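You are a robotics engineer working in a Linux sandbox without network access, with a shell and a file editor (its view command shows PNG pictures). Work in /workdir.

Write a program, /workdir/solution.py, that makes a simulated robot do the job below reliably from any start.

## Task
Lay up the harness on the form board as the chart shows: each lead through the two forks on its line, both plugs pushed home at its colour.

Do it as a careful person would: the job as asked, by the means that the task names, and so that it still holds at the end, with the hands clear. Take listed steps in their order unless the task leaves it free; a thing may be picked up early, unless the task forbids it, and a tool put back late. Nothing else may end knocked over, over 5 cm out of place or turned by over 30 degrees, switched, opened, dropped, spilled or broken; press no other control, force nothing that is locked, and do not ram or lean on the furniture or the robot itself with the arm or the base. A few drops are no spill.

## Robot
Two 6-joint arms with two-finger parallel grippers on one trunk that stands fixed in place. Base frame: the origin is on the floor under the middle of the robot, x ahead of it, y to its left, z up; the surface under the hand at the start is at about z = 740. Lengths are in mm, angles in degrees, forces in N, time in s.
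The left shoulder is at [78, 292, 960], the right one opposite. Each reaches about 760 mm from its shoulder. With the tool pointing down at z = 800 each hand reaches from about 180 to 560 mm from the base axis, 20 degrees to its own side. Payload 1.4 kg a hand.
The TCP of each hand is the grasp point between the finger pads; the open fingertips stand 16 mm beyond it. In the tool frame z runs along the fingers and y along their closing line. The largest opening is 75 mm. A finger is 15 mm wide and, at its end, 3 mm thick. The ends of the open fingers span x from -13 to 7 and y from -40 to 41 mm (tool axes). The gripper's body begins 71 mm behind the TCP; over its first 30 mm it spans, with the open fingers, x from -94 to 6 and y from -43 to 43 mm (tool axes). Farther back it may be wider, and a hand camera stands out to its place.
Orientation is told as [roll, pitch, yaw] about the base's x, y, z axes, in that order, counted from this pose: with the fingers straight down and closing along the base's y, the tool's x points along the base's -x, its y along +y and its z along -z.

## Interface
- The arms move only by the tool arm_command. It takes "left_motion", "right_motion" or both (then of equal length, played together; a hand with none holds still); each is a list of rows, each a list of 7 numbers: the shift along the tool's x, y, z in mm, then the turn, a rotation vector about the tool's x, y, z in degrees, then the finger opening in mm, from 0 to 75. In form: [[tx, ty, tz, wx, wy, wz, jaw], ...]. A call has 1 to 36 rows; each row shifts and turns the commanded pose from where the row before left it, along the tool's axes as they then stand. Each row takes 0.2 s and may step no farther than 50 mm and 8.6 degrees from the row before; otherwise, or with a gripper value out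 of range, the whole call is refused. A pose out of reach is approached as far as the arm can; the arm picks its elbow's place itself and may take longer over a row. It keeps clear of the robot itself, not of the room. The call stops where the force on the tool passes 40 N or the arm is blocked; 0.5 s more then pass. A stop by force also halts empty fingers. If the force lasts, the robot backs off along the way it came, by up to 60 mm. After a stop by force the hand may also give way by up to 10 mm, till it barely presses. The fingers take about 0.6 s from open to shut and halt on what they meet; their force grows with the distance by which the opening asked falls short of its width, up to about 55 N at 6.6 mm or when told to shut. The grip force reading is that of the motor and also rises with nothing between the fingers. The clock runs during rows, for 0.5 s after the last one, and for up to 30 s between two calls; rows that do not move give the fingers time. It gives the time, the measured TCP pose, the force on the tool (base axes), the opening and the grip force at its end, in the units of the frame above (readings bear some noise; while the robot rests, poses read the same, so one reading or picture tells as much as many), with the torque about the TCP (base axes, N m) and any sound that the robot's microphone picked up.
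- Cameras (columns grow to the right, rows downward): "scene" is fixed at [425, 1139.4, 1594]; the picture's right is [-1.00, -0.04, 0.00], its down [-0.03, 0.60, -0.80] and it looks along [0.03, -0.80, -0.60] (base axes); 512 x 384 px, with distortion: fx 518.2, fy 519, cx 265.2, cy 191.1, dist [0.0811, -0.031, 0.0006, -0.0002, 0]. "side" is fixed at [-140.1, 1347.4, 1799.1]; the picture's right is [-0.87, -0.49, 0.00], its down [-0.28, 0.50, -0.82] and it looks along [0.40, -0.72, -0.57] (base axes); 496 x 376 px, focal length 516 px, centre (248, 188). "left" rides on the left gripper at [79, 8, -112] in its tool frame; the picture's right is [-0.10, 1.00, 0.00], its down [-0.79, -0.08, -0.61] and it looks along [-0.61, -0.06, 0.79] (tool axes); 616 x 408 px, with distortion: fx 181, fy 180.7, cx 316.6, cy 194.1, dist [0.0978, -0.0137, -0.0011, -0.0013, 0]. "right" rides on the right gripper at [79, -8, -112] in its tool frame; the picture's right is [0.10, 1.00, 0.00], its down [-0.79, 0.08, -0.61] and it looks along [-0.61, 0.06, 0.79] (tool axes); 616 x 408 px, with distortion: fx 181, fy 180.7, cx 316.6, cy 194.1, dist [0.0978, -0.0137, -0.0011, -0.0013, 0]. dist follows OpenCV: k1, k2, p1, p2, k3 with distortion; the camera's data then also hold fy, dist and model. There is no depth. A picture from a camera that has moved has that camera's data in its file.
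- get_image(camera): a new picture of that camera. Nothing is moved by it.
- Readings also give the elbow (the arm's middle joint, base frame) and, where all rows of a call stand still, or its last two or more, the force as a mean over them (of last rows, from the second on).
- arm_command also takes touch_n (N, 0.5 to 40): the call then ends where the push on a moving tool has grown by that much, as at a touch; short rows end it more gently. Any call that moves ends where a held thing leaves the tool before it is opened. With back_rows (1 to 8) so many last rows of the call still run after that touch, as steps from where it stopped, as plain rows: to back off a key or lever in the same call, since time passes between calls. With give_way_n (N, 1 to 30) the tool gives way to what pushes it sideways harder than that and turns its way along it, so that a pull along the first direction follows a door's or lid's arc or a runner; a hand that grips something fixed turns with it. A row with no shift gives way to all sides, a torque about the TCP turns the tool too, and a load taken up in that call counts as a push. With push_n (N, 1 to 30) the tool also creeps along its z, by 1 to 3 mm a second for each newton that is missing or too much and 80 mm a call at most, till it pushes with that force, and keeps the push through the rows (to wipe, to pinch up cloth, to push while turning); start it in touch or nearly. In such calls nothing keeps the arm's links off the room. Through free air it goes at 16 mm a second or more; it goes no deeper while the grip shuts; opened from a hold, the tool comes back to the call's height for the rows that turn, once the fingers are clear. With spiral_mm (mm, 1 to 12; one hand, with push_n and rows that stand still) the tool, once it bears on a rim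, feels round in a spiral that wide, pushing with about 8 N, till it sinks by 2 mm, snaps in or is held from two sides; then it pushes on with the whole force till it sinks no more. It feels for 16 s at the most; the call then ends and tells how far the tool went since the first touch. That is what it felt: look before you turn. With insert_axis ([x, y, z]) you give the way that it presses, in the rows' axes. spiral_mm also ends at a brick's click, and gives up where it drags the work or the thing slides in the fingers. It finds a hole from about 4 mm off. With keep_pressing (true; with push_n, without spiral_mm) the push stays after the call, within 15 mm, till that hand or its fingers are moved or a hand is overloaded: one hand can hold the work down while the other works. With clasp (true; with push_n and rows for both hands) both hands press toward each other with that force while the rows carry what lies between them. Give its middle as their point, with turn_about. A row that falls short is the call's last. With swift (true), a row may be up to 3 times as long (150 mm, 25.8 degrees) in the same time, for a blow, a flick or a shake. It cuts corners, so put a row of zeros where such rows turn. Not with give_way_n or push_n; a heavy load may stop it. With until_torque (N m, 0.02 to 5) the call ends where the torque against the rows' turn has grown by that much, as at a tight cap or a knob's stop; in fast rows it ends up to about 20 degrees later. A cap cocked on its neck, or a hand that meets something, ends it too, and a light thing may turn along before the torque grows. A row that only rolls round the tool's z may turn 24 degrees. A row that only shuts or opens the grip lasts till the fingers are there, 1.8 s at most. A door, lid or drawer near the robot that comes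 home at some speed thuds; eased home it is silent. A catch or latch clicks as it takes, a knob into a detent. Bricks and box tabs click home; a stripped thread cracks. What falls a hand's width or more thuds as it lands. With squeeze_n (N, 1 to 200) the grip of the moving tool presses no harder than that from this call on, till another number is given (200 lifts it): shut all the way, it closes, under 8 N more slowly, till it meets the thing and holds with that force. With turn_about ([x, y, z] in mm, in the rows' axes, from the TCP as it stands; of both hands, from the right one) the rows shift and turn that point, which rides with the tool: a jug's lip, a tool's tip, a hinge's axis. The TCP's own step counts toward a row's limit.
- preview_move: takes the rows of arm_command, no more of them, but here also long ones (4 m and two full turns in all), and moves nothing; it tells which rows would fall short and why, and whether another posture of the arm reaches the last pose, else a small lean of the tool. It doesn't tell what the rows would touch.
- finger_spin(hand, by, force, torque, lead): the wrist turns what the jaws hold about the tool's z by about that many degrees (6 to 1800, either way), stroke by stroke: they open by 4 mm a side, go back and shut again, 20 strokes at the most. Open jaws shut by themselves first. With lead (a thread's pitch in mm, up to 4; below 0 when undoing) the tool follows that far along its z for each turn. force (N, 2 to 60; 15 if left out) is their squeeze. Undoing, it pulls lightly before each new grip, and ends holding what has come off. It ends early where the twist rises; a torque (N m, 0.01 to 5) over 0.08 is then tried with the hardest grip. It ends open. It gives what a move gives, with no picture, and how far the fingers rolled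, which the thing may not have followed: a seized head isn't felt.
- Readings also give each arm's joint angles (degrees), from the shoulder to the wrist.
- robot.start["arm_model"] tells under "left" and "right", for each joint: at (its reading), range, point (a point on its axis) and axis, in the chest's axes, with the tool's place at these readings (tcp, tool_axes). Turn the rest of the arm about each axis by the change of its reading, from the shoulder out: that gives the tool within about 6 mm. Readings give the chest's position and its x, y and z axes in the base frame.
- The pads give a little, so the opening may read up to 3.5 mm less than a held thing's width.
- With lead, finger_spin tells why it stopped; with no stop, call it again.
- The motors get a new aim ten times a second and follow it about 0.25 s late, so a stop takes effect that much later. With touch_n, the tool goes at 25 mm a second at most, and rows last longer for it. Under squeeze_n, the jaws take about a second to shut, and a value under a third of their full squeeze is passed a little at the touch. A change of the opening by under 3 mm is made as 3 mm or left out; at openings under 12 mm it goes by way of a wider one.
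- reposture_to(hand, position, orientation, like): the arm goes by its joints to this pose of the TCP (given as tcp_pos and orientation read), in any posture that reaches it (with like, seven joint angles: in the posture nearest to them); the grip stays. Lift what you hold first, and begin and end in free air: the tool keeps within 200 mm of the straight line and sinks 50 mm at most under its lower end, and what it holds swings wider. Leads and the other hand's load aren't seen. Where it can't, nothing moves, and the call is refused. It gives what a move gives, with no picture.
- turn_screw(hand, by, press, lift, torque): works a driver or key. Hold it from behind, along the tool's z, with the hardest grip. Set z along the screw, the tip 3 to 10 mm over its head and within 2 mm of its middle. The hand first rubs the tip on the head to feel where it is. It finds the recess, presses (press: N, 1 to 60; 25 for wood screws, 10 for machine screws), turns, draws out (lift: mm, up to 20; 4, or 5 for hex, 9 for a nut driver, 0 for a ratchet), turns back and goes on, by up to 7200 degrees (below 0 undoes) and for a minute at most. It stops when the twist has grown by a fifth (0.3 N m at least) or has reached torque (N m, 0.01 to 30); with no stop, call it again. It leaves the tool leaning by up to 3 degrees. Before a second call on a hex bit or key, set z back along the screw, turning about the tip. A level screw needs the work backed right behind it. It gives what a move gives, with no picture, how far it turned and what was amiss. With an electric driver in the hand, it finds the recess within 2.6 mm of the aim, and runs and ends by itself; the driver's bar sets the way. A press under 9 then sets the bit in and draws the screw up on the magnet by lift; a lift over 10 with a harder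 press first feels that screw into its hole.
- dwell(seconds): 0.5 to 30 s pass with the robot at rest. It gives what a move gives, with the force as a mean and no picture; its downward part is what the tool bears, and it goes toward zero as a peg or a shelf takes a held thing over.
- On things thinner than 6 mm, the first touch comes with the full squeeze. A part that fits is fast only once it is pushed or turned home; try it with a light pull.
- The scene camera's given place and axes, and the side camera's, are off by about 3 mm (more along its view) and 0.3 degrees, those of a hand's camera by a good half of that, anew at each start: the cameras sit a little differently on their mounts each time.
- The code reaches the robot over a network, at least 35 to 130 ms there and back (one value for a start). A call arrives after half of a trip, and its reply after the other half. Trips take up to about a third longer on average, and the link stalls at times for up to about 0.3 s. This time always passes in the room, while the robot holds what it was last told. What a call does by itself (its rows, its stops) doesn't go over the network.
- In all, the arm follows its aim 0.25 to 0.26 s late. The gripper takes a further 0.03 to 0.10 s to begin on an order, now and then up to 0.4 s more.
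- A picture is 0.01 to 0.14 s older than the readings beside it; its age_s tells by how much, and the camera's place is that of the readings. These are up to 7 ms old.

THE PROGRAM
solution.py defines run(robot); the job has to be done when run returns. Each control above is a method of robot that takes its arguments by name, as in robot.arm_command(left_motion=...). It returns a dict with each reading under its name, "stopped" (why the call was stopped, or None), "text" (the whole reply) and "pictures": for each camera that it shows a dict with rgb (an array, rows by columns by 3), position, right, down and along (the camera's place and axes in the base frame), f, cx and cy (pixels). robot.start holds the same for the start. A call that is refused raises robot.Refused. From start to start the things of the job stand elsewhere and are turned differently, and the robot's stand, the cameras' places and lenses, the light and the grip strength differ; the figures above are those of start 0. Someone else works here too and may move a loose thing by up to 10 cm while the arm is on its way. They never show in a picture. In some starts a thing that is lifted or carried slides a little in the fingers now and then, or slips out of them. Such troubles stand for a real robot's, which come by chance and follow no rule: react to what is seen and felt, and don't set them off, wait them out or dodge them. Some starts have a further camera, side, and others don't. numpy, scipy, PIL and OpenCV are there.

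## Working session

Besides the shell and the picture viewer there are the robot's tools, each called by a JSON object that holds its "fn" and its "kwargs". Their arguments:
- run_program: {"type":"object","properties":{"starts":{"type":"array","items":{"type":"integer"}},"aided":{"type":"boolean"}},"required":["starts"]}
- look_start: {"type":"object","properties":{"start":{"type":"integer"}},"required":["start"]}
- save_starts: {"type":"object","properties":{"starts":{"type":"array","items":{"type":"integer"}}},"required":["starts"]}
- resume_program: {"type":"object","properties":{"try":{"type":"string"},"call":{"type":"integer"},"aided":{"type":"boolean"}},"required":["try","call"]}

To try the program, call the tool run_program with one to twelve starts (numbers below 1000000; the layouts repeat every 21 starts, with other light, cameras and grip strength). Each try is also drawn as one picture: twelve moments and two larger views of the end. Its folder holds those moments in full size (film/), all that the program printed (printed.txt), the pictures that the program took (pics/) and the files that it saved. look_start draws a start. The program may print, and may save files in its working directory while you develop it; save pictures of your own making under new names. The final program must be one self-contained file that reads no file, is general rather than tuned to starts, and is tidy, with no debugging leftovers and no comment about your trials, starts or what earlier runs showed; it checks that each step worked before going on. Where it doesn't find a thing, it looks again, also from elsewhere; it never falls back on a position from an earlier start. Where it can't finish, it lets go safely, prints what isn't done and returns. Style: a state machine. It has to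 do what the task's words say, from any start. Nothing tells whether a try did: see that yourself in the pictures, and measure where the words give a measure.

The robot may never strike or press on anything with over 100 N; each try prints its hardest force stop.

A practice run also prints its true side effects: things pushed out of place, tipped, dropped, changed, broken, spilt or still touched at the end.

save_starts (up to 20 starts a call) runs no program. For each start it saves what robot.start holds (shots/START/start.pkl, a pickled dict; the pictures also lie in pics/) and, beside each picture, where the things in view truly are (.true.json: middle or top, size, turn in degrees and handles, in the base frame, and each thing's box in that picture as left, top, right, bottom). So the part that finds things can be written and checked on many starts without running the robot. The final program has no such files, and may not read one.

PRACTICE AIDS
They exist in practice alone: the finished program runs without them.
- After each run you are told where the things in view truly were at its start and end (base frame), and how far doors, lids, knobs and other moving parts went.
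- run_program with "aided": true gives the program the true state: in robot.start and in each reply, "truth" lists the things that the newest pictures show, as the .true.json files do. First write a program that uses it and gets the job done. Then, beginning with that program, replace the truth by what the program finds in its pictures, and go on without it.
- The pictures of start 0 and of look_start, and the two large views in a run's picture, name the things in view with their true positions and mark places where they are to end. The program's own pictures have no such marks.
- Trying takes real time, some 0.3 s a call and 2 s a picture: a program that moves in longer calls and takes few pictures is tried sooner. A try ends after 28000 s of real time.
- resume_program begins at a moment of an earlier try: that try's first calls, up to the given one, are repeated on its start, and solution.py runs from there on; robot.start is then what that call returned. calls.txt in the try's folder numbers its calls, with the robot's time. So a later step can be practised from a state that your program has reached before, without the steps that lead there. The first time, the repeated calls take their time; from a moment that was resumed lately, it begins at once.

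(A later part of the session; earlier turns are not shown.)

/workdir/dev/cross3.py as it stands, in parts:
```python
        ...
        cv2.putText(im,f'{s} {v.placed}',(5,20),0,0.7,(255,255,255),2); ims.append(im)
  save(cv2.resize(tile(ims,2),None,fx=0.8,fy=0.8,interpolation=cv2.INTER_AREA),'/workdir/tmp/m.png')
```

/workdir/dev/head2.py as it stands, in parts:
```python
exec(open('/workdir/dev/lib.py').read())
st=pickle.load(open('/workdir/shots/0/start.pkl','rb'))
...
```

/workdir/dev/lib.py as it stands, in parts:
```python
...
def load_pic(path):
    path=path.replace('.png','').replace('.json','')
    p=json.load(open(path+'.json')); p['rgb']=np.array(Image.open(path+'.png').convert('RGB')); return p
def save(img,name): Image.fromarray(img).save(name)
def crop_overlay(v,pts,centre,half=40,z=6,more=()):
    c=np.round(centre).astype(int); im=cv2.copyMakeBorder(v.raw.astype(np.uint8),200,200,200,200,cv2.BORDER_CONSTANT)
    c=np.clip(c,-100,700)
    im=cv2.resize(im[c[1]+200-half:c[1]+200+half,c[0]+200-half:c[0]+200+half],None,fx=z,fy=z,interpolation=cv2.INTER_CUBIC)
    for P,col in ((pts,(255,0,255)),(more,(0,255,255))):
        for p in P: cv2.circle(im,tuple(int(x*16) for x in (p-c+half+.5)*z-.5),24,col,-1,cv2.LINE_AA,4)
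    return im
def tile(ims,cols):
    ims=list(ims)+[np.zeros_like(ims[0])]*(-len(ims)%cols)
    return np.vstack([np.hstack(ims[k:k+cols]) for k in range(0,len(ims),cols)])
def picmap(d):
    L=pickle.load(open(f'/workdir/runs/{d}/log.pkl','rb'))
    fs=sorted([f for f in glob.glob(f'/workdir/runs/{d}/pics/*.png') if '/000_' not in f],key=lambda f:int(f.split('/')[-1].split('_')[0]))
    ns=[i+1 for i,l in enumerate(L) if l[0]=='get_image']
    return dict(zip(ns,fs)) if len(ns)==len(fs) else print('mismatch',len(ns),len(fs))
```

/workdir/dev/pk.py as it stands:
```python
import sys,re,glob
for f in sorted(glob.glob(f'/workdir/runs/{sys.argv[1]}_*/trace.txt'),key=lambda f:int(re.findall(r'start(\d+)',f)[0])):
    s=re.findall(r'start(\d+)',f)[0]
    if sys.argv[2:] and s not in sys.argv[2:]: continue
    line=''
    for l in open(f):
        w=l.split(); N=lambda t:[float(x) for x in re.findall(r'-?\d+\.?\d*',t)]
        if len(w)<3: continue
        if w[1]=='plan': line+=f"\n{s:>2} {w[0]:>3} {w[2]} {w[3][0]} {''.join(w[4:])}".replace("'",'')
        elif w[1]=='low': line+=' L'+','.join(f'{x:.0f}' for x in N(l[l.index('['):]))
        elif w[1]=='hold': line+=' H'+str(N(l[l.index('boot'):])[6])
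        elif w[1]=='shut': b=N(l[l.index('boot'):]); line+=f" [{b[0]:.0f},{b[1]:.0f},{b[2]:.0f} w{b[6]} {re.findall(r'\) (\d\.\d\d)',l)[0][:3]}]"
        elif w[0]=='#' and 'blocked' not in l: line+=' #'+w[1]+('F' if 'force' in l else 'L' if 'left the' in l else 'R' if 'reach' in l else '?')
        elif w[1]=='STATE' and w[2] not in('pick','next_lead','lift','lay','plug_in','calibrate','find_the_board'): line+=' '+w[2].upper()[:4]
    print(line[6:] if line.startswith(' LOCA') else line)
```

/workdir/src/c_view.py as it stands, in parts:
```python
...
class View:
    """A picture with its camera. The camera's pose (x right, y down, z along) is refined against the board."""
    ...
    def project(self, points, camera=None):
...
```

```bash
cd /workdir; python3 dev/pk.py 030; python3 dev/ins.py 030 3 5 7; for s in 3 5 7 11; do grep -h ' fork ' runs/030_start$s/trace.txt | cut -d' ' -f3- | tr '\n' ';'; grep -h ' rank ' runs/030_start$s/trace.txt | cut -d' ' -f3- | tr '\n' ';'; echo; done
```

```text
 SURV LOCA
 3  25 rB T (20,-20/0) L1,1,0 [2,0,10 w7.0 0.9]
 3  34 rA T (20,20/0) L-1,1,-2 [2,-0,10 w7.0 0.9] H7.0 H7.0 H7.3 H7.0 H7.3 H7.0 H6.8 RELE INSP INSP LOCA
 3 121 gB T (13,0/0) L2,-0,-1 [2,0,7 w7.0 0.9]
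 3 130 gA T (15,15/0) L-1,-0,1 [1,-0,10 w7.3 0.9] H7.3 H7.0 H7.3 H7.0 H7.3 H7.0 RELE INSP INSP LOCA
 3 194 yB F (61,-40/0) L1,-0,1 [4,-0,12 w7.0 1.0]
 3 204 yA T (50,25/-10) L-2,-1,1 [4,-1,13 w6.5 0.9] H6.5 H7.0 SET_ H6.5 H7.0
 3 228 yB T (0,0/0) L2,1,-2 [2,0,8 w7.0 0.9] H6.5 H7.0 H6.5 H7.0 H6.5 H7.0 RELE INSP INSP LOCA
 3 297 bB F (33,-30/0) L2,-1,-3 [3,0,11 w7.0 0.9]
 3 306 bA F (130,65/-10) L1,-2,4 [3,-0,14 w6.5 0.9] H6.5 H7.0 SET_ H6.5 H7.0
 3 329 bB T (5,-5/0) L1,1,0 [2,1,8 w7.0 0.9]
 3 338 bA T (0,0/0)
 3 340 bA T (0,0/0) L-0,0,0 [2,-0,8 w7.3 0.9] H7.3 H7.0 H7.3 H7.0 H7.3 H7.0 RELE INSP INSP INSP INSP INSP INSP FINI
 SURV LOCA
 5  28 rB T (21,-20/0) L1,1,-0 [3,0,8 w6.9 0.9]
 5  37 rA T (20,20/0) L-1,-1,-2 #43F [3,-0,10 w6.9 0.9] H6.9 H6.9 H6.9 H6.9 H6.9 H6.9 RELE INSP INSP LOCA
 5 108 gB T (14,0/0) L-0,1,-0 [3,0,6 w6.9 0.8]
 5 118 gA T (18,15/0) L-0,-1,1 [2,-0,10 w6.9 0.9] H6.9 H6.9 H6.9 H6.9 H6.9 H6.9 RELE INSP INSP LOCA
 5 185 yB F None
 5 185 yA F (55,40/0) L-0,-0,0 [2,-0,12 w6.9 0.9] HOIS H6.9 H6.9 LOCA
 5 210 yB T (0,0/0) L-0,-0,1 [3,1,7 w6.9 0.9]
 5 220 yA T (38,25/0) L-0,0,-1 [2,3,14 w13.5 1.0]
 5 230 yA T (38,25/0) L-0,0,0 [2,-1,12 w6.9 0.9] H6.9 H6.9 H6.9 H6.9 H6.9 H6.6 RELE INSP INSP LOCA
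 5 301 bB F (40,-35/0) L-1,-0,1 [3,0,10 w6.9 0.9]
 5 311 bA F (93,55/0) L-1,-1,2 [3,-0,15 w6.9 0.9] H6.9 H6.9 SET_ H6.9 H6.9
 5 334 bB T (5,-5/0) L-1,-1,0 [2,0,8 w6.9 0.9]
 5 342 bA T (1,0/0)
 5 344 bA T (1,0/0) L-1,1,-1 [2,0,8 w6.9 1.0] H6.9 H6.9 H6.9 H6.9 H6.6 H6.6 H6.9 RELE INSP INSP INSP INSP INSP INSP FINI
 SURV LOCA
 7  30 rB T (42,-30/0) L1,-0,-1 [4,0,11 w7.0 0.9]
 7  42 rA F (70,-35/10) L1,2,2 [2,-0,13 w7.0 0.9] H7.0 H7.0 SET_ H7.0 H7.0
 7  66 rA T (5,5/0)
 7  68 rA T (5,5/0) L-0,-0,-1 [2,-0,9 w7.0 0.9] H7.0 H6.8 H7.0 H6.8 H7.0 H6.8 RELE INSP INSP LOCA
 7 153 gB T (5,-5/0) L-0,-1,-0 [4,0,6 w7.0 0.8]
 7 165 gA T (0,0/0) L0,-0,1 [1,-0,8 w7.0 0.9] H7.0 H7.0 H7.0 H6.5 H7.0 H6.8 RELE INSP INSP LOCA
 7 263 yB F (49,-35/0) L-0,-0,-1 [3,0,12 w6.8 0.9]
 7 273 yA F None HOIS H6.5 H6.8 LOCA
 7 290 yB T (0,0/0) L-2,0,-0 [4,-0,6 w7.0 1.0]
 7 299 yA T (15,15/0) L1,0,-0 [2,-0,11 w7.0 0.9] H7.0 H7.0 H7.0 H7.0 H7.0 H6.8 RELE INSP INSP LOCA
 7 437 bB F (69,-45/0) L-1,-1,-1 [3,-0,12 w7.0 0.9]
 7 447 bA F (45,-35/0)
 7 450 bA F (58,40/0) L-2,0,1 [3,-1,13 w6.8 0.9] H6.8 H7.0 SET_ H6.8 H7.0
 7 477 bB T (10,-10/0) L1,-0,-1 [3,0,7 w7.0 0.9]
 7 488 bA T (0,0/0)
 7 490 bA T (0,0/0) L2,-1,2 [2,0,8 w7.0 0.9] H7.0 H7.0 H7.0 H7.0 H7.0 H7.0 RELE INSP INSP INSP INSP INSP INSP FINI
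 SURV LOCA
11  27 rB T (35,-25/0) L0,1,-1 [4,0,10 w6.7 0.9]
11  37 rA T (15,5/0) L-2,0,-1 [3,-1,8 w7.0 1.0] H6.7 H6.7 H6.7 H6.7 H6.7 H6.7 RELE INSP INSP LOCA
11 115 gB T (24,5/0) L-1,1,1 [3,0,7 w7.0 0.9]
11 126 gA T (0,0/0) L-1,0,-1 [2,0,8 w7.0 1.0] H7.0 H7.0 H7.0 H7.0 H7.0 H7.0 RELE INSP INSP LOCA
11 194 bB F (51,-40/0) L1,-0,-1 [4,-0,11 w7.0 0.9]
11 204 bA F (106,55/-10) L1,-1,4 [10,0,14 w2.8 0.9]
11 215 bA F (107,55/-10) LOCA
11 220 bA F (103,60/0) L0,-0,3 [6,-0,12 w5.0 0.9] H5.0 H7.0 SET_ #231L TAKE H0.0 H7.0 LOCA
11 239 bA F None HOIS #243L TAKE H0.0 LOCA
11 253 bB F None
11 253 bA F None
11 256 bB F None
11 256 bA F None
11 258 bB F None
11 258 bA F None
11 260 bB F None
11 260 bA F None
11 262 bB F None
11 262 bA F None
11 264 bB F None
11 264 bA F None
11 266 bB F None
11 266 bA F None
11 268 bB F None
11 268 bA F None
11 270 bB F None
11 270 bA F None
11 272 bB F None
11 272 bA F None
11 274 bB F None
11 274 bA F None
11 276 bB F None
11 276 bA F None
11 278 bB F None
11 278 bA F None
11 280 bB F None
11 280 bA F None
11 282 bB F None
11 282 bA F None
11 284 bB F None
11 284 bA F None
11 286 bB F None
11 286 bA F None
11 288 bB F None
11 288 bA F None
11 290 bB F None
11 290 bA F None
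11 292 bB F None
11 292 bA F None
11 294 bB F None
11 294 bA F None
11 296 bB F None
11 296 bA F None
11 298 bB F None
11 298 bA F None
11 300 bB F None
11 300 bA F None GIVE LOCA
11 308 yB F (51,-35/0) L2,-0,-2 [4,0,10 w6.4 0.9]
11 317 yA T (32,20/0) L-0,0,0 [2,-0,10 w7.3 0.9] H7.3 H6.7 SET_ H7.3 H6.4
11 338 yB T (0,0/0) LOCA
11 343 yB T (30,-15/0) L0,1,-0 [3,0,7 w7.0 0.9] H7.3 H7.0 H7.0 H7.0 H7.0 H7.0 RELE INSP INSP TAKE L-0,0,-1 [3,-0,8 w7.0 1.0] #425? L0,-1,-2 [3,0,9 w7.0 0.9] #447? H6.7 H6.7 #452? H6.7 H6.7 H6.7 H6.7 RELE INSP INSP TAKE L2,0,2 [3,-0,7 w7.0 1.0] #523? L-1,-0,0 [3,0,9 w7.0 1.0] #542? H6.4 H6.7 H6.4 H6.7 H6.4 H6.7 RELE INSP INSP INSP TAKE L1,-1,1 [3,-0,7 w7.0 0.9] #627? LOCA HOIS #641? H6.7 H6.7 LOCA
11 653 rB T (35,-25/0) L-1,-0,-2 [6,0,10 w6.4 0.8]
11 665 rB T (35,-25/0) L-0,-0,-0 [4,0,10 w6.7 0.9] H6.7 H6.7 H6.7 H6.7 H6.7 H6.7 H5.6 H3.9 TAKE #779? H6.2 H0.0 LOCA
11 787 rB T (40,-25/0)
11 790 rB T (39,-25/0) LOCA
11 795 rB F (79,40/-10) LOCA
11 801 rB T (35,-25/0) HOIS H6.2 H6.2 LOCA
11 815 rB T (35,-25/0) L1,2,-2 [5,0,10 w6.4 0.8] H5.9 H6.4 SET_ H5.9 H6.4
11 834 rA T (9,5/0) L1,1,0 [2,-0,8 w7.0 0.9] H7.0 H6.2 H7.0 H6.2 H7.0 H5.9 H5.3 H0.0 TAKE #910? H6.2 LOCA
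11 917 rB T (35,-25/0) L-1,1,3 [4,1,9 w7.0 0.7] H5.9 H7.0 SET_ H6.2 H6.7
11 937 rA T (9,5/0)
11 939 rA T (9,5/0) L0,0,1 [4,0,7 w6.2 0.9] GIVE INSP LOCA GIVE INSP FINI
 3  56 rA b2,10 w7.3 (-2,-7,-4) (-0,-5,3) S2/2.6p4 W6/6.2p3 P28!11/11.4p2
 3  69 rB b4,10 w7.0 (5,-11,-9) (-1,-8,-0) (-0,-7,-2) S2/1.9p-2 W6/-9.9p0 (-0,6,1) (1,6,-0) (-6,-43,-2)
 3  86 rB b4,10 w6.8 (-1,-10,3) (-2,-7,-2) S2/1.0p9 W3/2.0p8 W7/7.0p0 P28!12/11.3p2
 3 152 gA b1,10 w7.3 (-1,-12,3) (-0,-4,3) S2/2.2p3 W6/6.4p2 P28!12/12.0p0
 3 164 gB b3,7 w7.0 (1,-9,-1) (-0,-6,-1) S2/2.2p5 W6/5.8p-1 P28!12/11.9p-1
 3 249 yA b4,13 w6.5 (-2,-8,-4) (-1,-6,3) S0/-9.9(2,4)p5 S2/2.9p6 W6/5.9p-1 P28!11/11.4p1
 3 264 yB b2,8 w7.0 (1,-11,1) (1,-3,1) S-0/-9.9(-2,0)p3 S2/2.3p8 W6/6.0p1 P28!12/11.4p0
 3 361 bA b1,8 w7.3 (-3,-9,-0) (0,-3,3) S0/-9.9(3,6)p5 S2/2.2p5 W4/3.9p3 W7/7.0p1 P28!12/12.0p0
 3 377 bB b2,8 w7.0 (5,-11,-5) (0,-5,1) S-0/-9.9(-2,1)p-4 S-0/1.1(-0,-6)p-4 S1/1.7(0,0)p-12 W2/1.7p-5 W2/2.0p-1 W3/2.0p-2 W6/5.8p-2 P28!12/12.0p1
 5  60 rA b3,10 w6.9 (-2,-8,-4) (0,-5,0) S2/2.2p1 W6/6.4p1 P28!11/11.7p2
 5  73 rB b4,8 w6.9 (-0,-11,-3) (-0,-6,-4) S2/2.1p7 W4/3.5p5 W6/5.8p4 P28!12/11.2p3
 5 139 gA b2,10 w6.9 (-3,-11,-1) (-2,-3,3) S0/-9.9(2,3)p4 S2/2.3p4 W6/5.9p2 P28!12/12.2p0
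 5 153 gB b3,6 w6.9 (1,-9,-5) S2/2.2p3 W2/2.7p2 W2/2.7p2 W6/6.5p3 P28!12/12.3p0
 5 250 yA b2,12 w6.9 (-5,-7,-7) (-2,-5,1) S0/-9.9(2,4)p2 S2/2.3p3 W6/6.5p0 P28!11/11.1p2
 5 265 yB b2,7 w6.6 (-1,-10,3) (1,-4,1) S2/1.9p3 W6/5.9p2 P28!12/11.8p0
 5 364 bA b2,8 w6.6 (-2,-9,-3) (0,-4,1) S0/-0.4(1,4)p5 S2/2.1p4 W2/2.7p3 W6/5.7p1 P28!12/12.2p0
 5 380 bB b3,8 w6.6 (2,-12,-6) (0,-4,-1) S2/2.3p0 W2/2.2p-2 W2/2.3p-2 W2/2.2p-2 W2/2.3p-2 (-3,-4,2) (-1,-20,-3)
 5 399 bB b4,7 w6.9 (0,-10,-4) (0,-8,-3) S2/1.7p-1 W3/2.2p-1 W3/2.3p-1 W7/6.9p0 P28!12/12.5p1
 7  91 rA b2,9 w7.0 (-2,-8,-1) (0,-5,5) S0/-9.9(1,4)p4 S2/2.2p1 W2/2.6p1 W3/3.0p1 W7/7.1p0 P28!12/11.7p2
 7 112 rB b4,12 w6.8 (5,-8,-9) (-1,-8,-0) S2/2.0p1 W6/6.7p2 P28!11/11.8p3
 7 189 gA b1,8 w7.0 (-2,-9,0) (-2,-2,1) (2,-3,6) (-1,-3,2) S0/-0.1(0,3)p4 S2/2.2p3 W2/2.5p0 W3/2.8p0 W7/7.0p-2 P28!12/11.8p-2
 7 215 gB b3,7 w6.8 (5,-10,-4) (0,-6,-5) S-0/-9.9(2,-2)p7 S1/1.7(1,-0)p14 W2/2.1p8 W2/2.2p4 W2/3.3p3 W8/8.0p1 P28!12/11.9p2
 7 326 yA b2,11 w7.0 (-6,-17,-1) (-6,-11,-2) (-4,-8,0) (-3,-6,4) S0/-9.9(-3,-2)p0 S0/-0.4(-2,2)p-6 S1/0.8(-2,1)p2 S1/1.5(-1,0)p1 W2/2.6p-3 W3/3.2p-2 W6/6.3p-2 P28!11/11.8p1
 7 360 yB b4,6 w6.8 (12,-21,4) (10,-13,-3) (9,-9,-6) (6,-7,-3) S-0/-9.9(-2,-6)p-2 S-0/-9.9(-1,-11)p0 S-0/-9.9(-1,-5)p-5 S-0/-9.9(-0,-10)p-4 S2/2.0p-7 W6/7.6p5 P28:7/8.4p7 P33:7/8.0p6 P38:8/8.9p4 P43:9/11.4p2
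 7 511 bA b1,8 w7.0 (-1,-12,5) (1,-4,4) S2/2.3p5 W6/6.3p1 P28!12/12.0p0
 7 526 bB b3,7 w7.0 (5,-11,-7) (2,-6,-4) (-2,-6,0) (-1,-5,-3) S2/1.7p2 W2/2.2p2 W6/6.2p2 P28!12/12.3p2
 r 0.70@-4,2 0.41@-8,78; r 1.00@-4,2 0.77@-12,2; g 0.68@6,2 0.45@6,60; g 1.00@4,12 0.72@12,2; y 0.78@4,4 0.59@12,2; y 1.00@-10,6 0.99@-12,2; b 0.75@-4,8 0.46@-12,2; b 1.00@8,6 0.96@12,2; red 486 0.0; green 463 0.0; blue 644 2.0; yellow 594 0.0;
 r 0.70@-4,2 0.40@-10,56; r 1.00@-8,2 0.77@-12,2; g 0.71@6,2 0.45@6,76; g 1.00@6,8 0.89@12,4; y 0.80@4,10 0.69@12,2; y 1.00@-2,2 0.43@-12,16; b 0.72@-4,8 0.46@-12,2; b 1.00@6,12 0.96@12,2; red 482 0.0; green 463 0.0; blue 642 1.9; yellow 513 0.0;
 r 0.72@-4,4 0.41@-10,76; r 1.00@-6,2 0.68@-12,2; g 0.68@6,2 0.48@2,76; g 0.98@4,12 0.67@-4,78; y 0.80@4,12 0.67@12,4; y 1.00@-6,16 0.76@-12,8; b 0.75@-4,8 0.47@-12,2; b 1.00@8,8 0.94@12,2; red 405 0.0; green 447 0.0; blue 624 2.4; yellow 566 0.0;
 r 0.70@-4,2 0.40@-6,64; r 1.00@-6,2 0.68@-12,2; g 0.75@-8,10 0.44@-12,2; g 0.85@4,2 0.56@12,14; y 0.80@4,28 0.64@2,46; y 0.09@4,44 0.80@-70,10; y 0.40@-10,44 0.70@-16,16; y 0.99@-6,28 0.70@-12,14; y 0.80@2,2 0.42@-4,48; y 0.99@-2,14 0.60@6,74; red 469 0.0; green 435 0.0; blue 575 0.0; yellow 596 0.0;
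```

View /workdir/runs/030_start11/film.png

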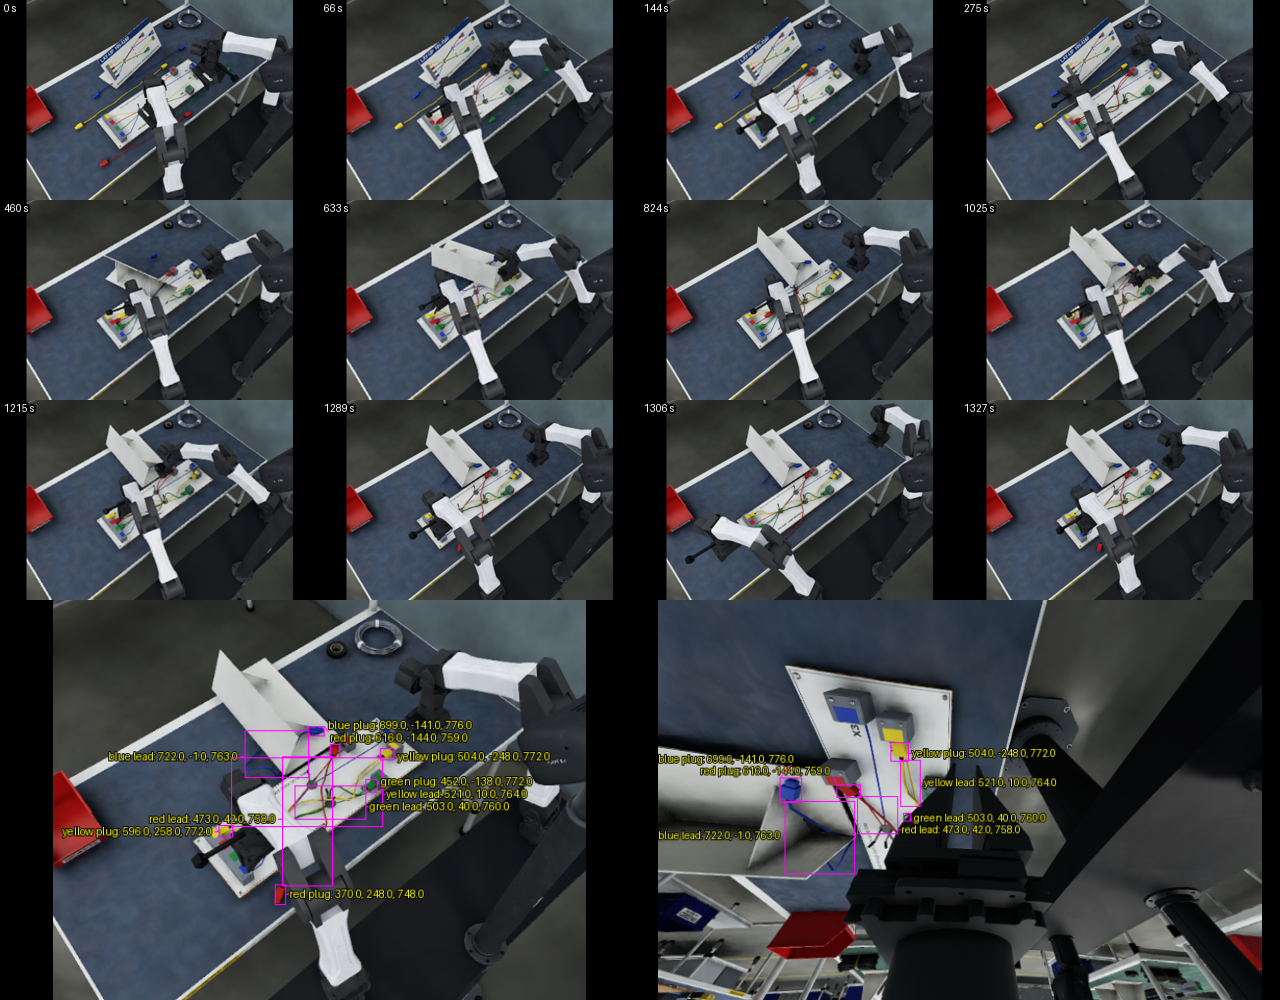

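```bash
cd /workdir; cat > dev/ims.py <<'E'
exec(open('/workdir/dev/lib.py').read())
d=sys.argv[1]; M=picmap(d); ims=[]; z=float(sys.argv[2])
for n in sys.argv[3:]:
    n=min(M,key=lambda k:abs(k-int(n))); im=np.array(Image.open(M[n]).convert('RGB')); im=cv2.resize(im,(int(616*z),int(408*z)),interpolation=cv2.INTER_CUBIC)
    cv2.putText(im,str(n),(5,20),0,0.7,(255,0,255),2); ims.append(im)
save(tile(ims,max(1,int(1900/616/z))),'/workdir/tmp/m.png')
E
python3 - <<'E'
exec(open('/workdir/dev/lib.py').read())
M=picmap('030_start11'); print([(k,v.split('_')[-1][0]) for k,v in M.items() if k<26 or 190<k<245])
E
python3 dev/ims.py 030_start11 1.4 17 18 20 21
```

```text
[(4, 'l'), (5, 'r'), (7, 'l'), (8, 'r'), (10, 'l'), (11, 'r'), (13, 'l'), (14, 'r'), (16, 'l'), (17, 'r'), (19, 'l'), (20, 'r'), (22, 's'), (23, 's'), (24, 'l'), (25, 'l'), (191, 's'), (192, 's'), (193, 'l'), (194, 'r'), (196, 'r'), (198, 'r'), (204, 'r'), (206, 'l'), (208, 'l'), (213, 'l'), (217, 'l'), (218, 's'), (219, 's'), (220, 'l'), (222, 'l'), (227, 'l'), (229, 'l'), (230, 'r'), (233, 'l'), (234, 'r'), (237, 's'), (238, 's'), (239, 'l')]
```

View /workdir/tmp/m.png

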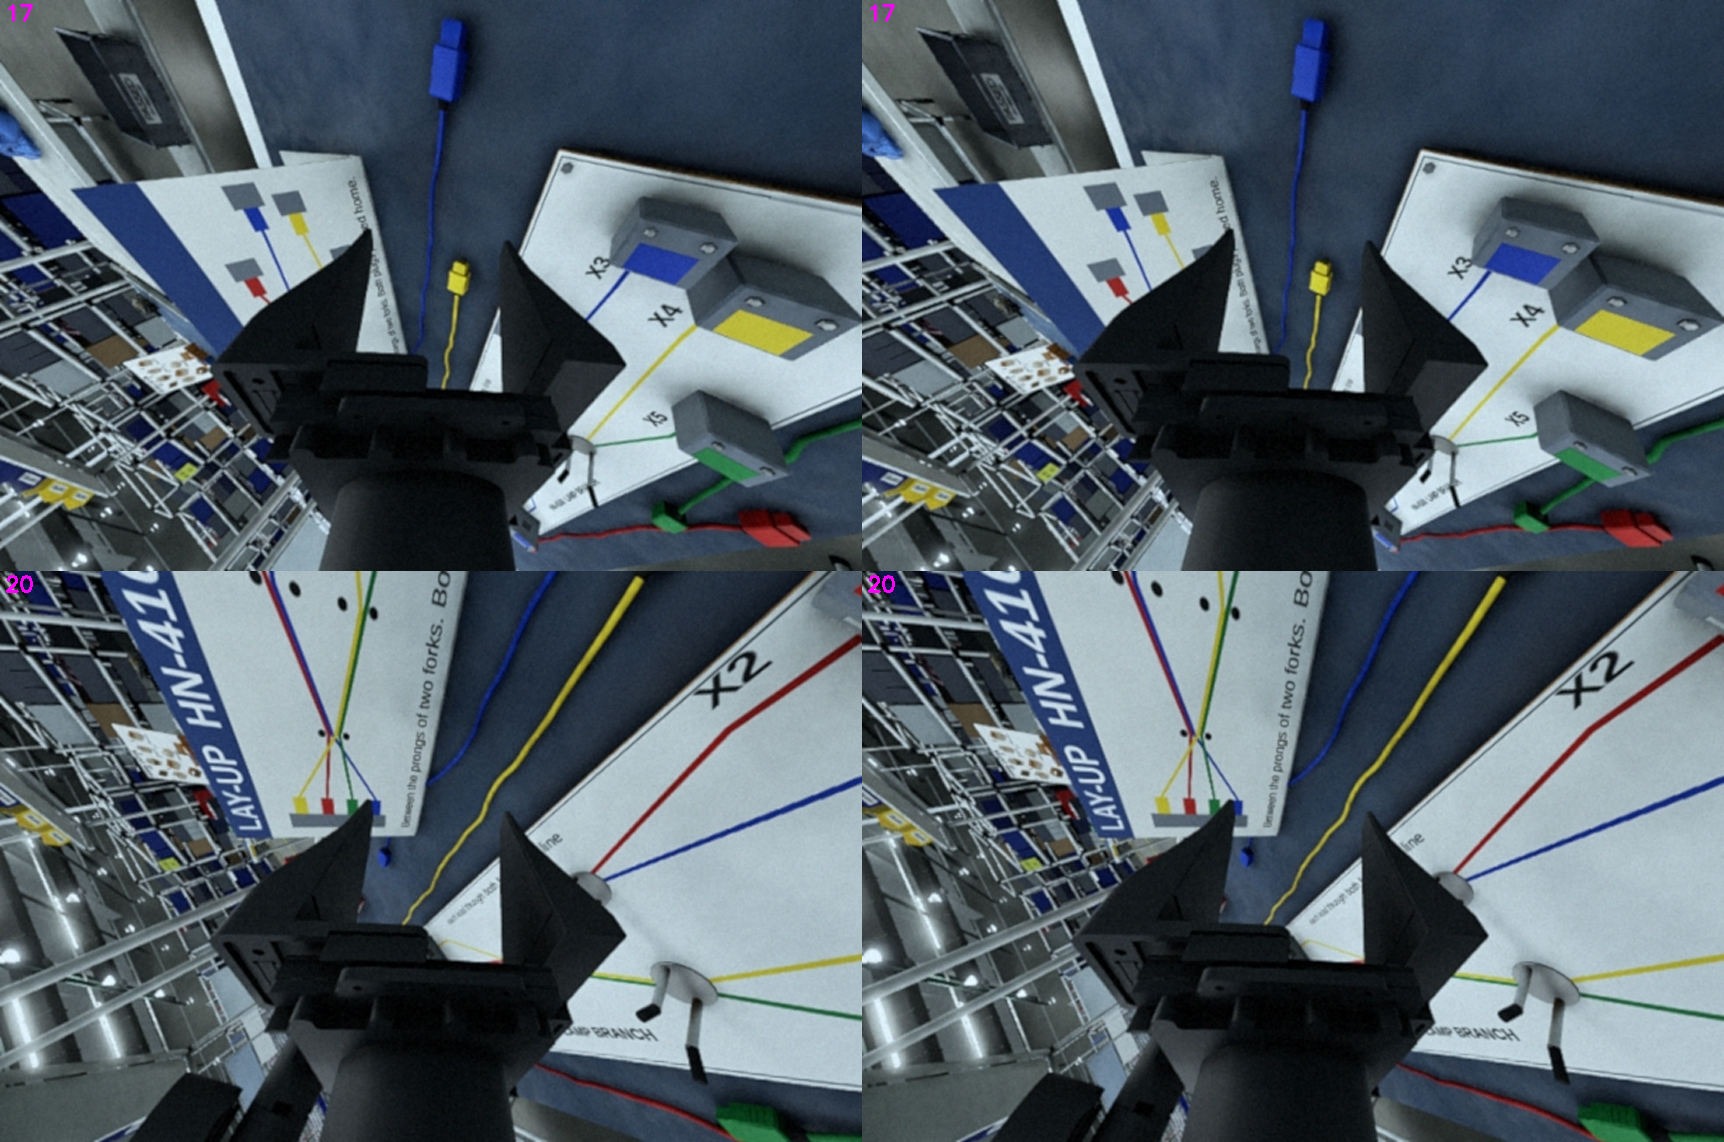

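```bash
cd /workdir; python3 dev/ims.py 030_start11 1.0 208 213 222 227 229 233; awk '$1>=204 && $1<=236' runs/030_start11/trace.txt | grep -v ' ~ ' | cut -c1-170 | head -24
```

```text
204 shut bB (28, 28) 0.95 boot [ 3.5 -0.1 11.3] [-42.4   2.8   1.9] w 7.0 err [ 0.1 -1.5  3.8] y-1 p2 [-1.3  1.4  2.1]
204 plan bA False (106, '55/-10')
206 sight bA (44, 44) 0.93  err [ 1.7 -4.3 -0.6] y-0 p-1 4.3
208 sight bA (0, 4) 0.97  err [ 1.2 -4.3 -1.6] y-1 p-1 2.2
209 low bA [ 0.9 -1.1  3.8]
213 shut bA (0, 0) 0.97 boot [ 9.8  0.3 13.5] [53.   5.3 -4.2] w 2.8 err [ 2.1 -1.3  0.8] y-2 p-2 [-1.7 -0.9  0.7]
215 STATE  pick blue
215 plan bA False (107, '55/-10')
217 sight bA (0, 2) 0.35  err [0.1 1.2 1.7] y159 p1 2.2
217 STATE  locate blue
220 found bA [786.4 238.  747.5] -0.0
220 STATE  pick blue
220 plan bA False (103, '60/0')
222 sight bA (0, 0) 0.97  err [ 0.3 -4.3 -0. ] y-1 p-1 2.3
223 low bA [ 0.  -0.1  2.6]
227 shut bA (0, 0) 0.93 boot [ 6.5 -0.2 12. ] [59.   0.1 -2.9] w 5.0 err [ 4.4 -2.9  0.6] y-2 p-1 [ 0.7 -1.6  4.1]
227 STATE  lift blue
229 hold bA (0, 0) 0.88 boot [ 6.8 -0.3 11.8] [59.5  0.3 -2.8] w 5.0 err [1.3 0.4 1.6] y-1 p-1
230 hold bB (95, 104) 0.92 boot [ 3.8  0.  11.2] [-43.    3.6   1.5] w 7.0 err [-2.7 -0.3  2.1] y-2 p2
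230 STATE  set_down blue
232 STATE  take_stock blue
233 hold bA (144, 208) 0.29 boot [ 6.8 -0.3 11.8] [59.5  0.3 -2.8] w 0.0 err [-200.2  -19.5   71.9] y25 p14
234 hold bB (121, 203) 0.84 boot [ 3.7  0.  11.2] [-43.    4.2   1.9] w 7.0 err [-1.3 -1.2  1.9] y-1 p2
236 STATE  locate blue
```

View /workdir/tmp/m.png

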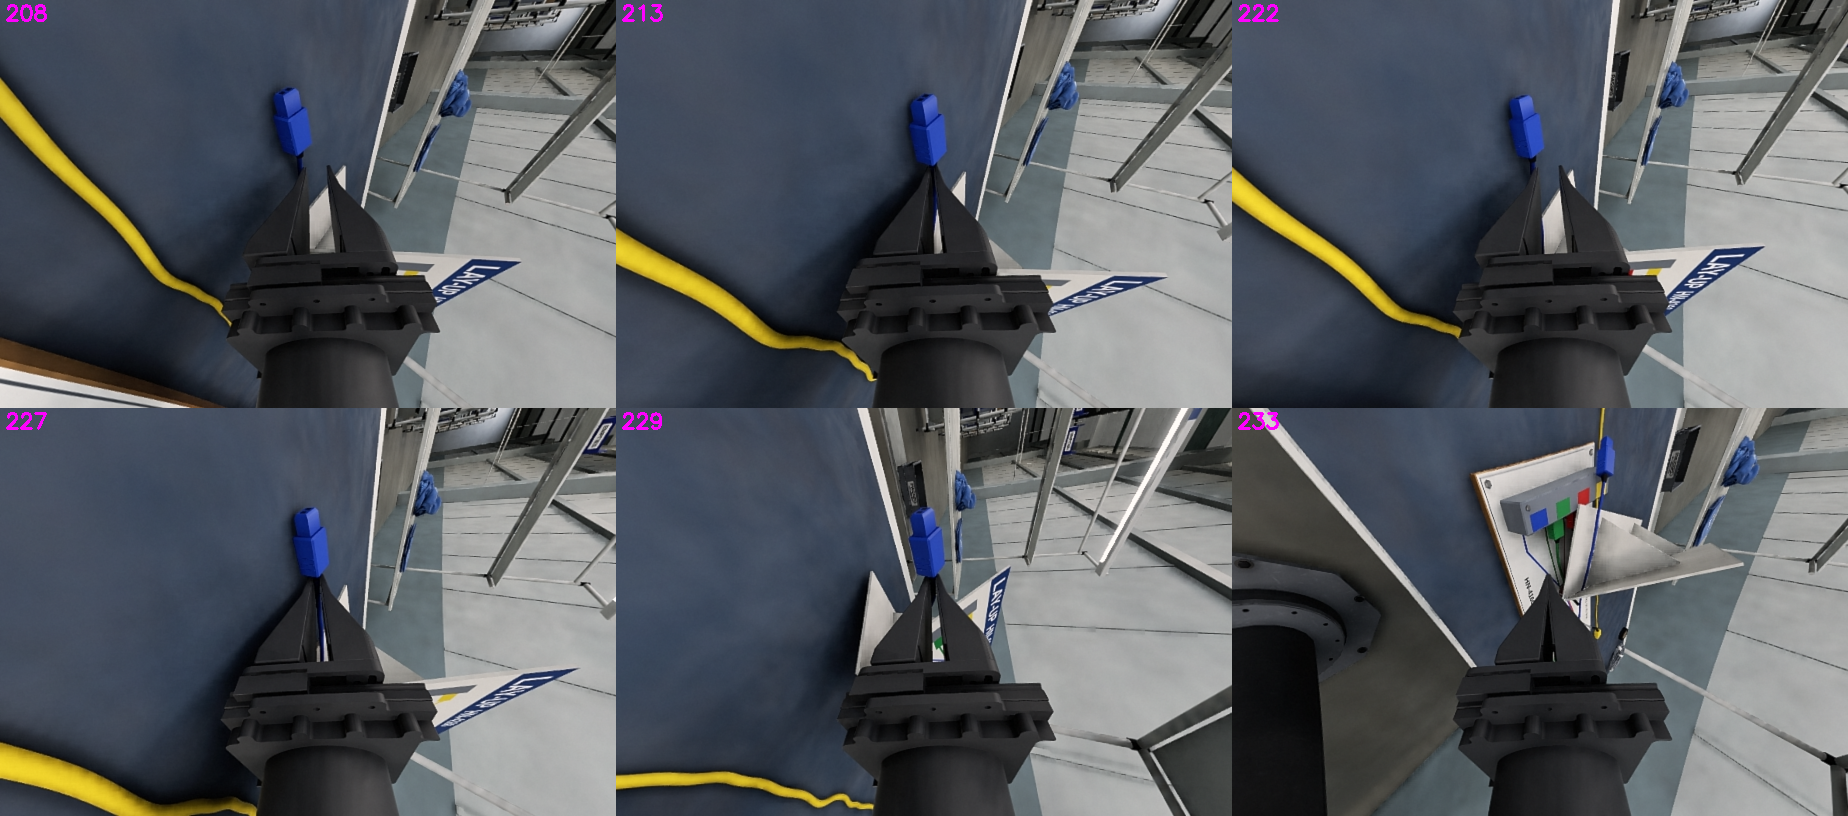

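```bash
cd /workdir; python3 - <<'E'
exec(open('/workdir/dev/lib.py').read())
M=picmap('030_start11'); ims=[]
for n,P,h in ((16,(750,110,745),50),(19,(750,110,745),40),(22,(750,110,745),30),(23,(750,110,745),30),(206,(750,110,745),40),(233,None,70),(234,None,70),(237,None,70)):
    v=View(load_pic(M[n])); c=v.project(P) if P else {233:(380,140),234:(250,170),237:(250,190)}[n]
    im=crop_overlay(v,[],np.array(c,float),h,1); im=cv2.resize(im,(450,450),interpolation=cv2.INTER_CUBIC); cv2.putText(im,str(n),(5,20),0,0.7,(255,0,255),2); ims.append(im)
save(tile(ims,4),'/workdir/tmp/m.png')
for s in range(20):
    T={}
    for f in glob.glob(f'/workdir/shots/{s}/pics/*.true.json'):
        for t in json.load(open(f))['things']:
            if 'chart' in t['name']: T=t
    if s in (1,11,14): print(s,T)
L=pickle.load(open('/workdir/runs/030_start11/log.pkl','rb'))
for i,l in enumerate(L[:330]):
    tr=l[2].get('truth')
    if tr:
        for t in (tr['things'] if isinstance(tr,dict) else tr):
            if 'chart' in t['name'] and i in (15,18,226,228,229,232,233,236,250,300): print(i+1,t)
E
```

```text
1 {}
11 {}
14 {}
16 {'name': 'lay-up chart', 'centre': [854.0, -58.0, 830.0], 'size': [420.0, 143.0, 179.0], 'yaw': -78.0, 'tilt': 0, 'foot_top_z': [740.0, 919.0]}
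19 {'name': 'lay-up chart', 'centre': [854.0, -58.0, 830.0], 'size': [420.0, 143.0, 179.0], 'yaw': -78.0, 'tilt': 0, 'foot_top_z': [740.0, 919.0]}
227 {'name': 'lay-up chart', 'centre': [854.0, -58.0, 830.0], 'size': [420.0, 143.0, 179.0], 'yaw': -78.0, 'tilt': 0, 'foot_top_z': [740.0, 919.0]}
229 {'name': 'lay-up chart', 'centre': [884.0, -55.0, 849.0], 'size': [420.0, 143.0, 179.0], 'yaw': -77.0, 'tilt': 15, 'foot_top_z': [740.0, 958.0]}
230 {'name': 'lay-up chart', 'centre': [884.0, -55.0, 849.0], 'size': [420.0, 143.0, 179.0], 'yaw': -77.0, 'tilt': 15, 'foot_top_z': [740.0, 958.0]}
233 {'name': 'lay-up chart', 'centre': [713.0, 131.0, 855.0], 'size': [420.0, 143.0, 179.0], 'yaw': -22.0, 'tilt': 7, 'foot_top_z': [740.0, 971.0]}
234 {'name': 'lay-up chart', 'centre': [713.0, 131.0, 855.0], 'size': [420.0, 143.0, 179.0], 'yaw': -22.0, 'tilt': 7, 'foot_top_z': [740.0, 971.0]}
237 {'name': 'lay-up chart', 'centre': [713.0, 131.0, 855.0], 'size': [420.0, 143.0, 179.0], 'yaw': -22.0, 'tilt': 7, 'foot_top_z': [740.0, 971.0]}
251 {'name': 'lay-up chart', 'centre': [706.0, 117.0, 853.0], 'size': [420.0, 143.0, 179.0], 'yaw': -22.0, 'tilt': 13, 'foot_top_z': [739.0, 967.0]}
301 {'name': 'lay-up chart', 'centre': [706.0, 117.0, 853.0], 'size': [420.0, 143.0, 179.0], 'yaw': -22.0, 'tilt': 13, 'foot_top_z': [739.0, 967.0]}
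```

View /workdir/tmp/m.png

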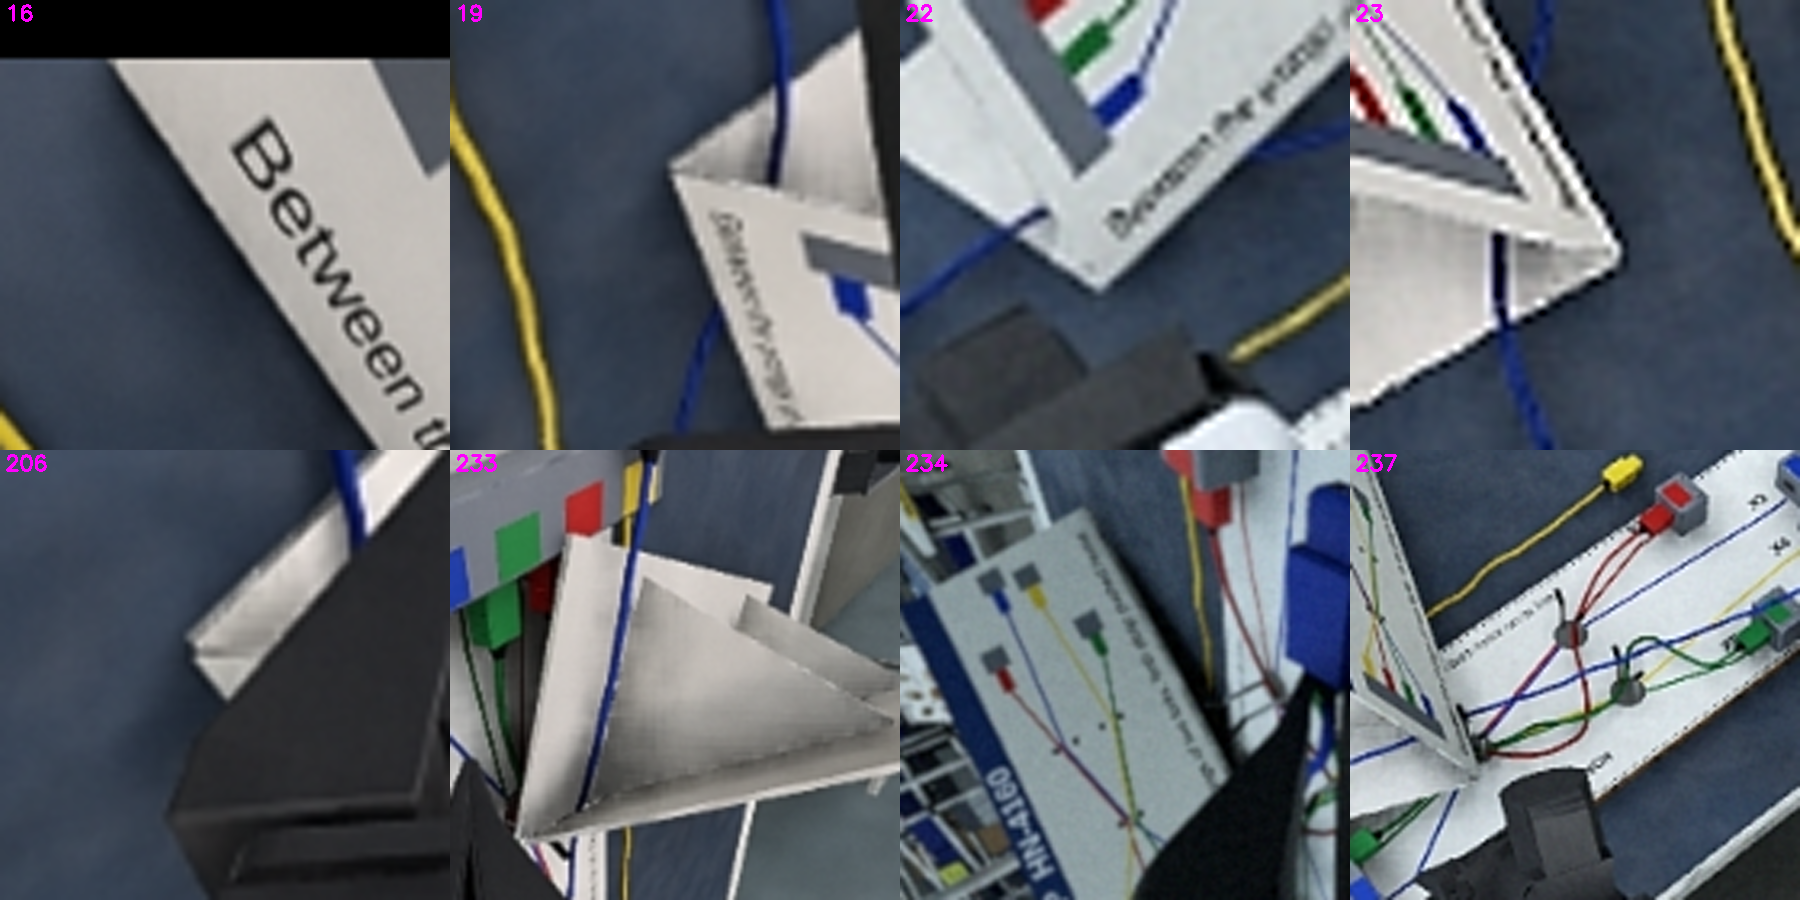

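```bash
cd /workdir; grep -n 'STATE\|survey' runs/030_start7/trace.txt | awk -F: '{print $2}' | awk '$1>270 && $1<440 {printf "%s %s %s; ",$1,$2,$3}'; python3 dev/ims.py 030_start7 1.0 311 312 318 421 425 427
```

```text
273 STATE hoist; 285 STATE locate; 290 STATE pick; 311 STATE lift; 316 STATE lay; 322 STATE plug_in; 354 STATE plug_in; 400 STATE release; 404 STATE inspect_plugs; 414 STATE inspect_forks; 417 survey yA; 419 survey yA; 421 survey yA; 423 survey yA; 424 STATE next_lead; 424 STATE locate; 437 STATE pick; 
```

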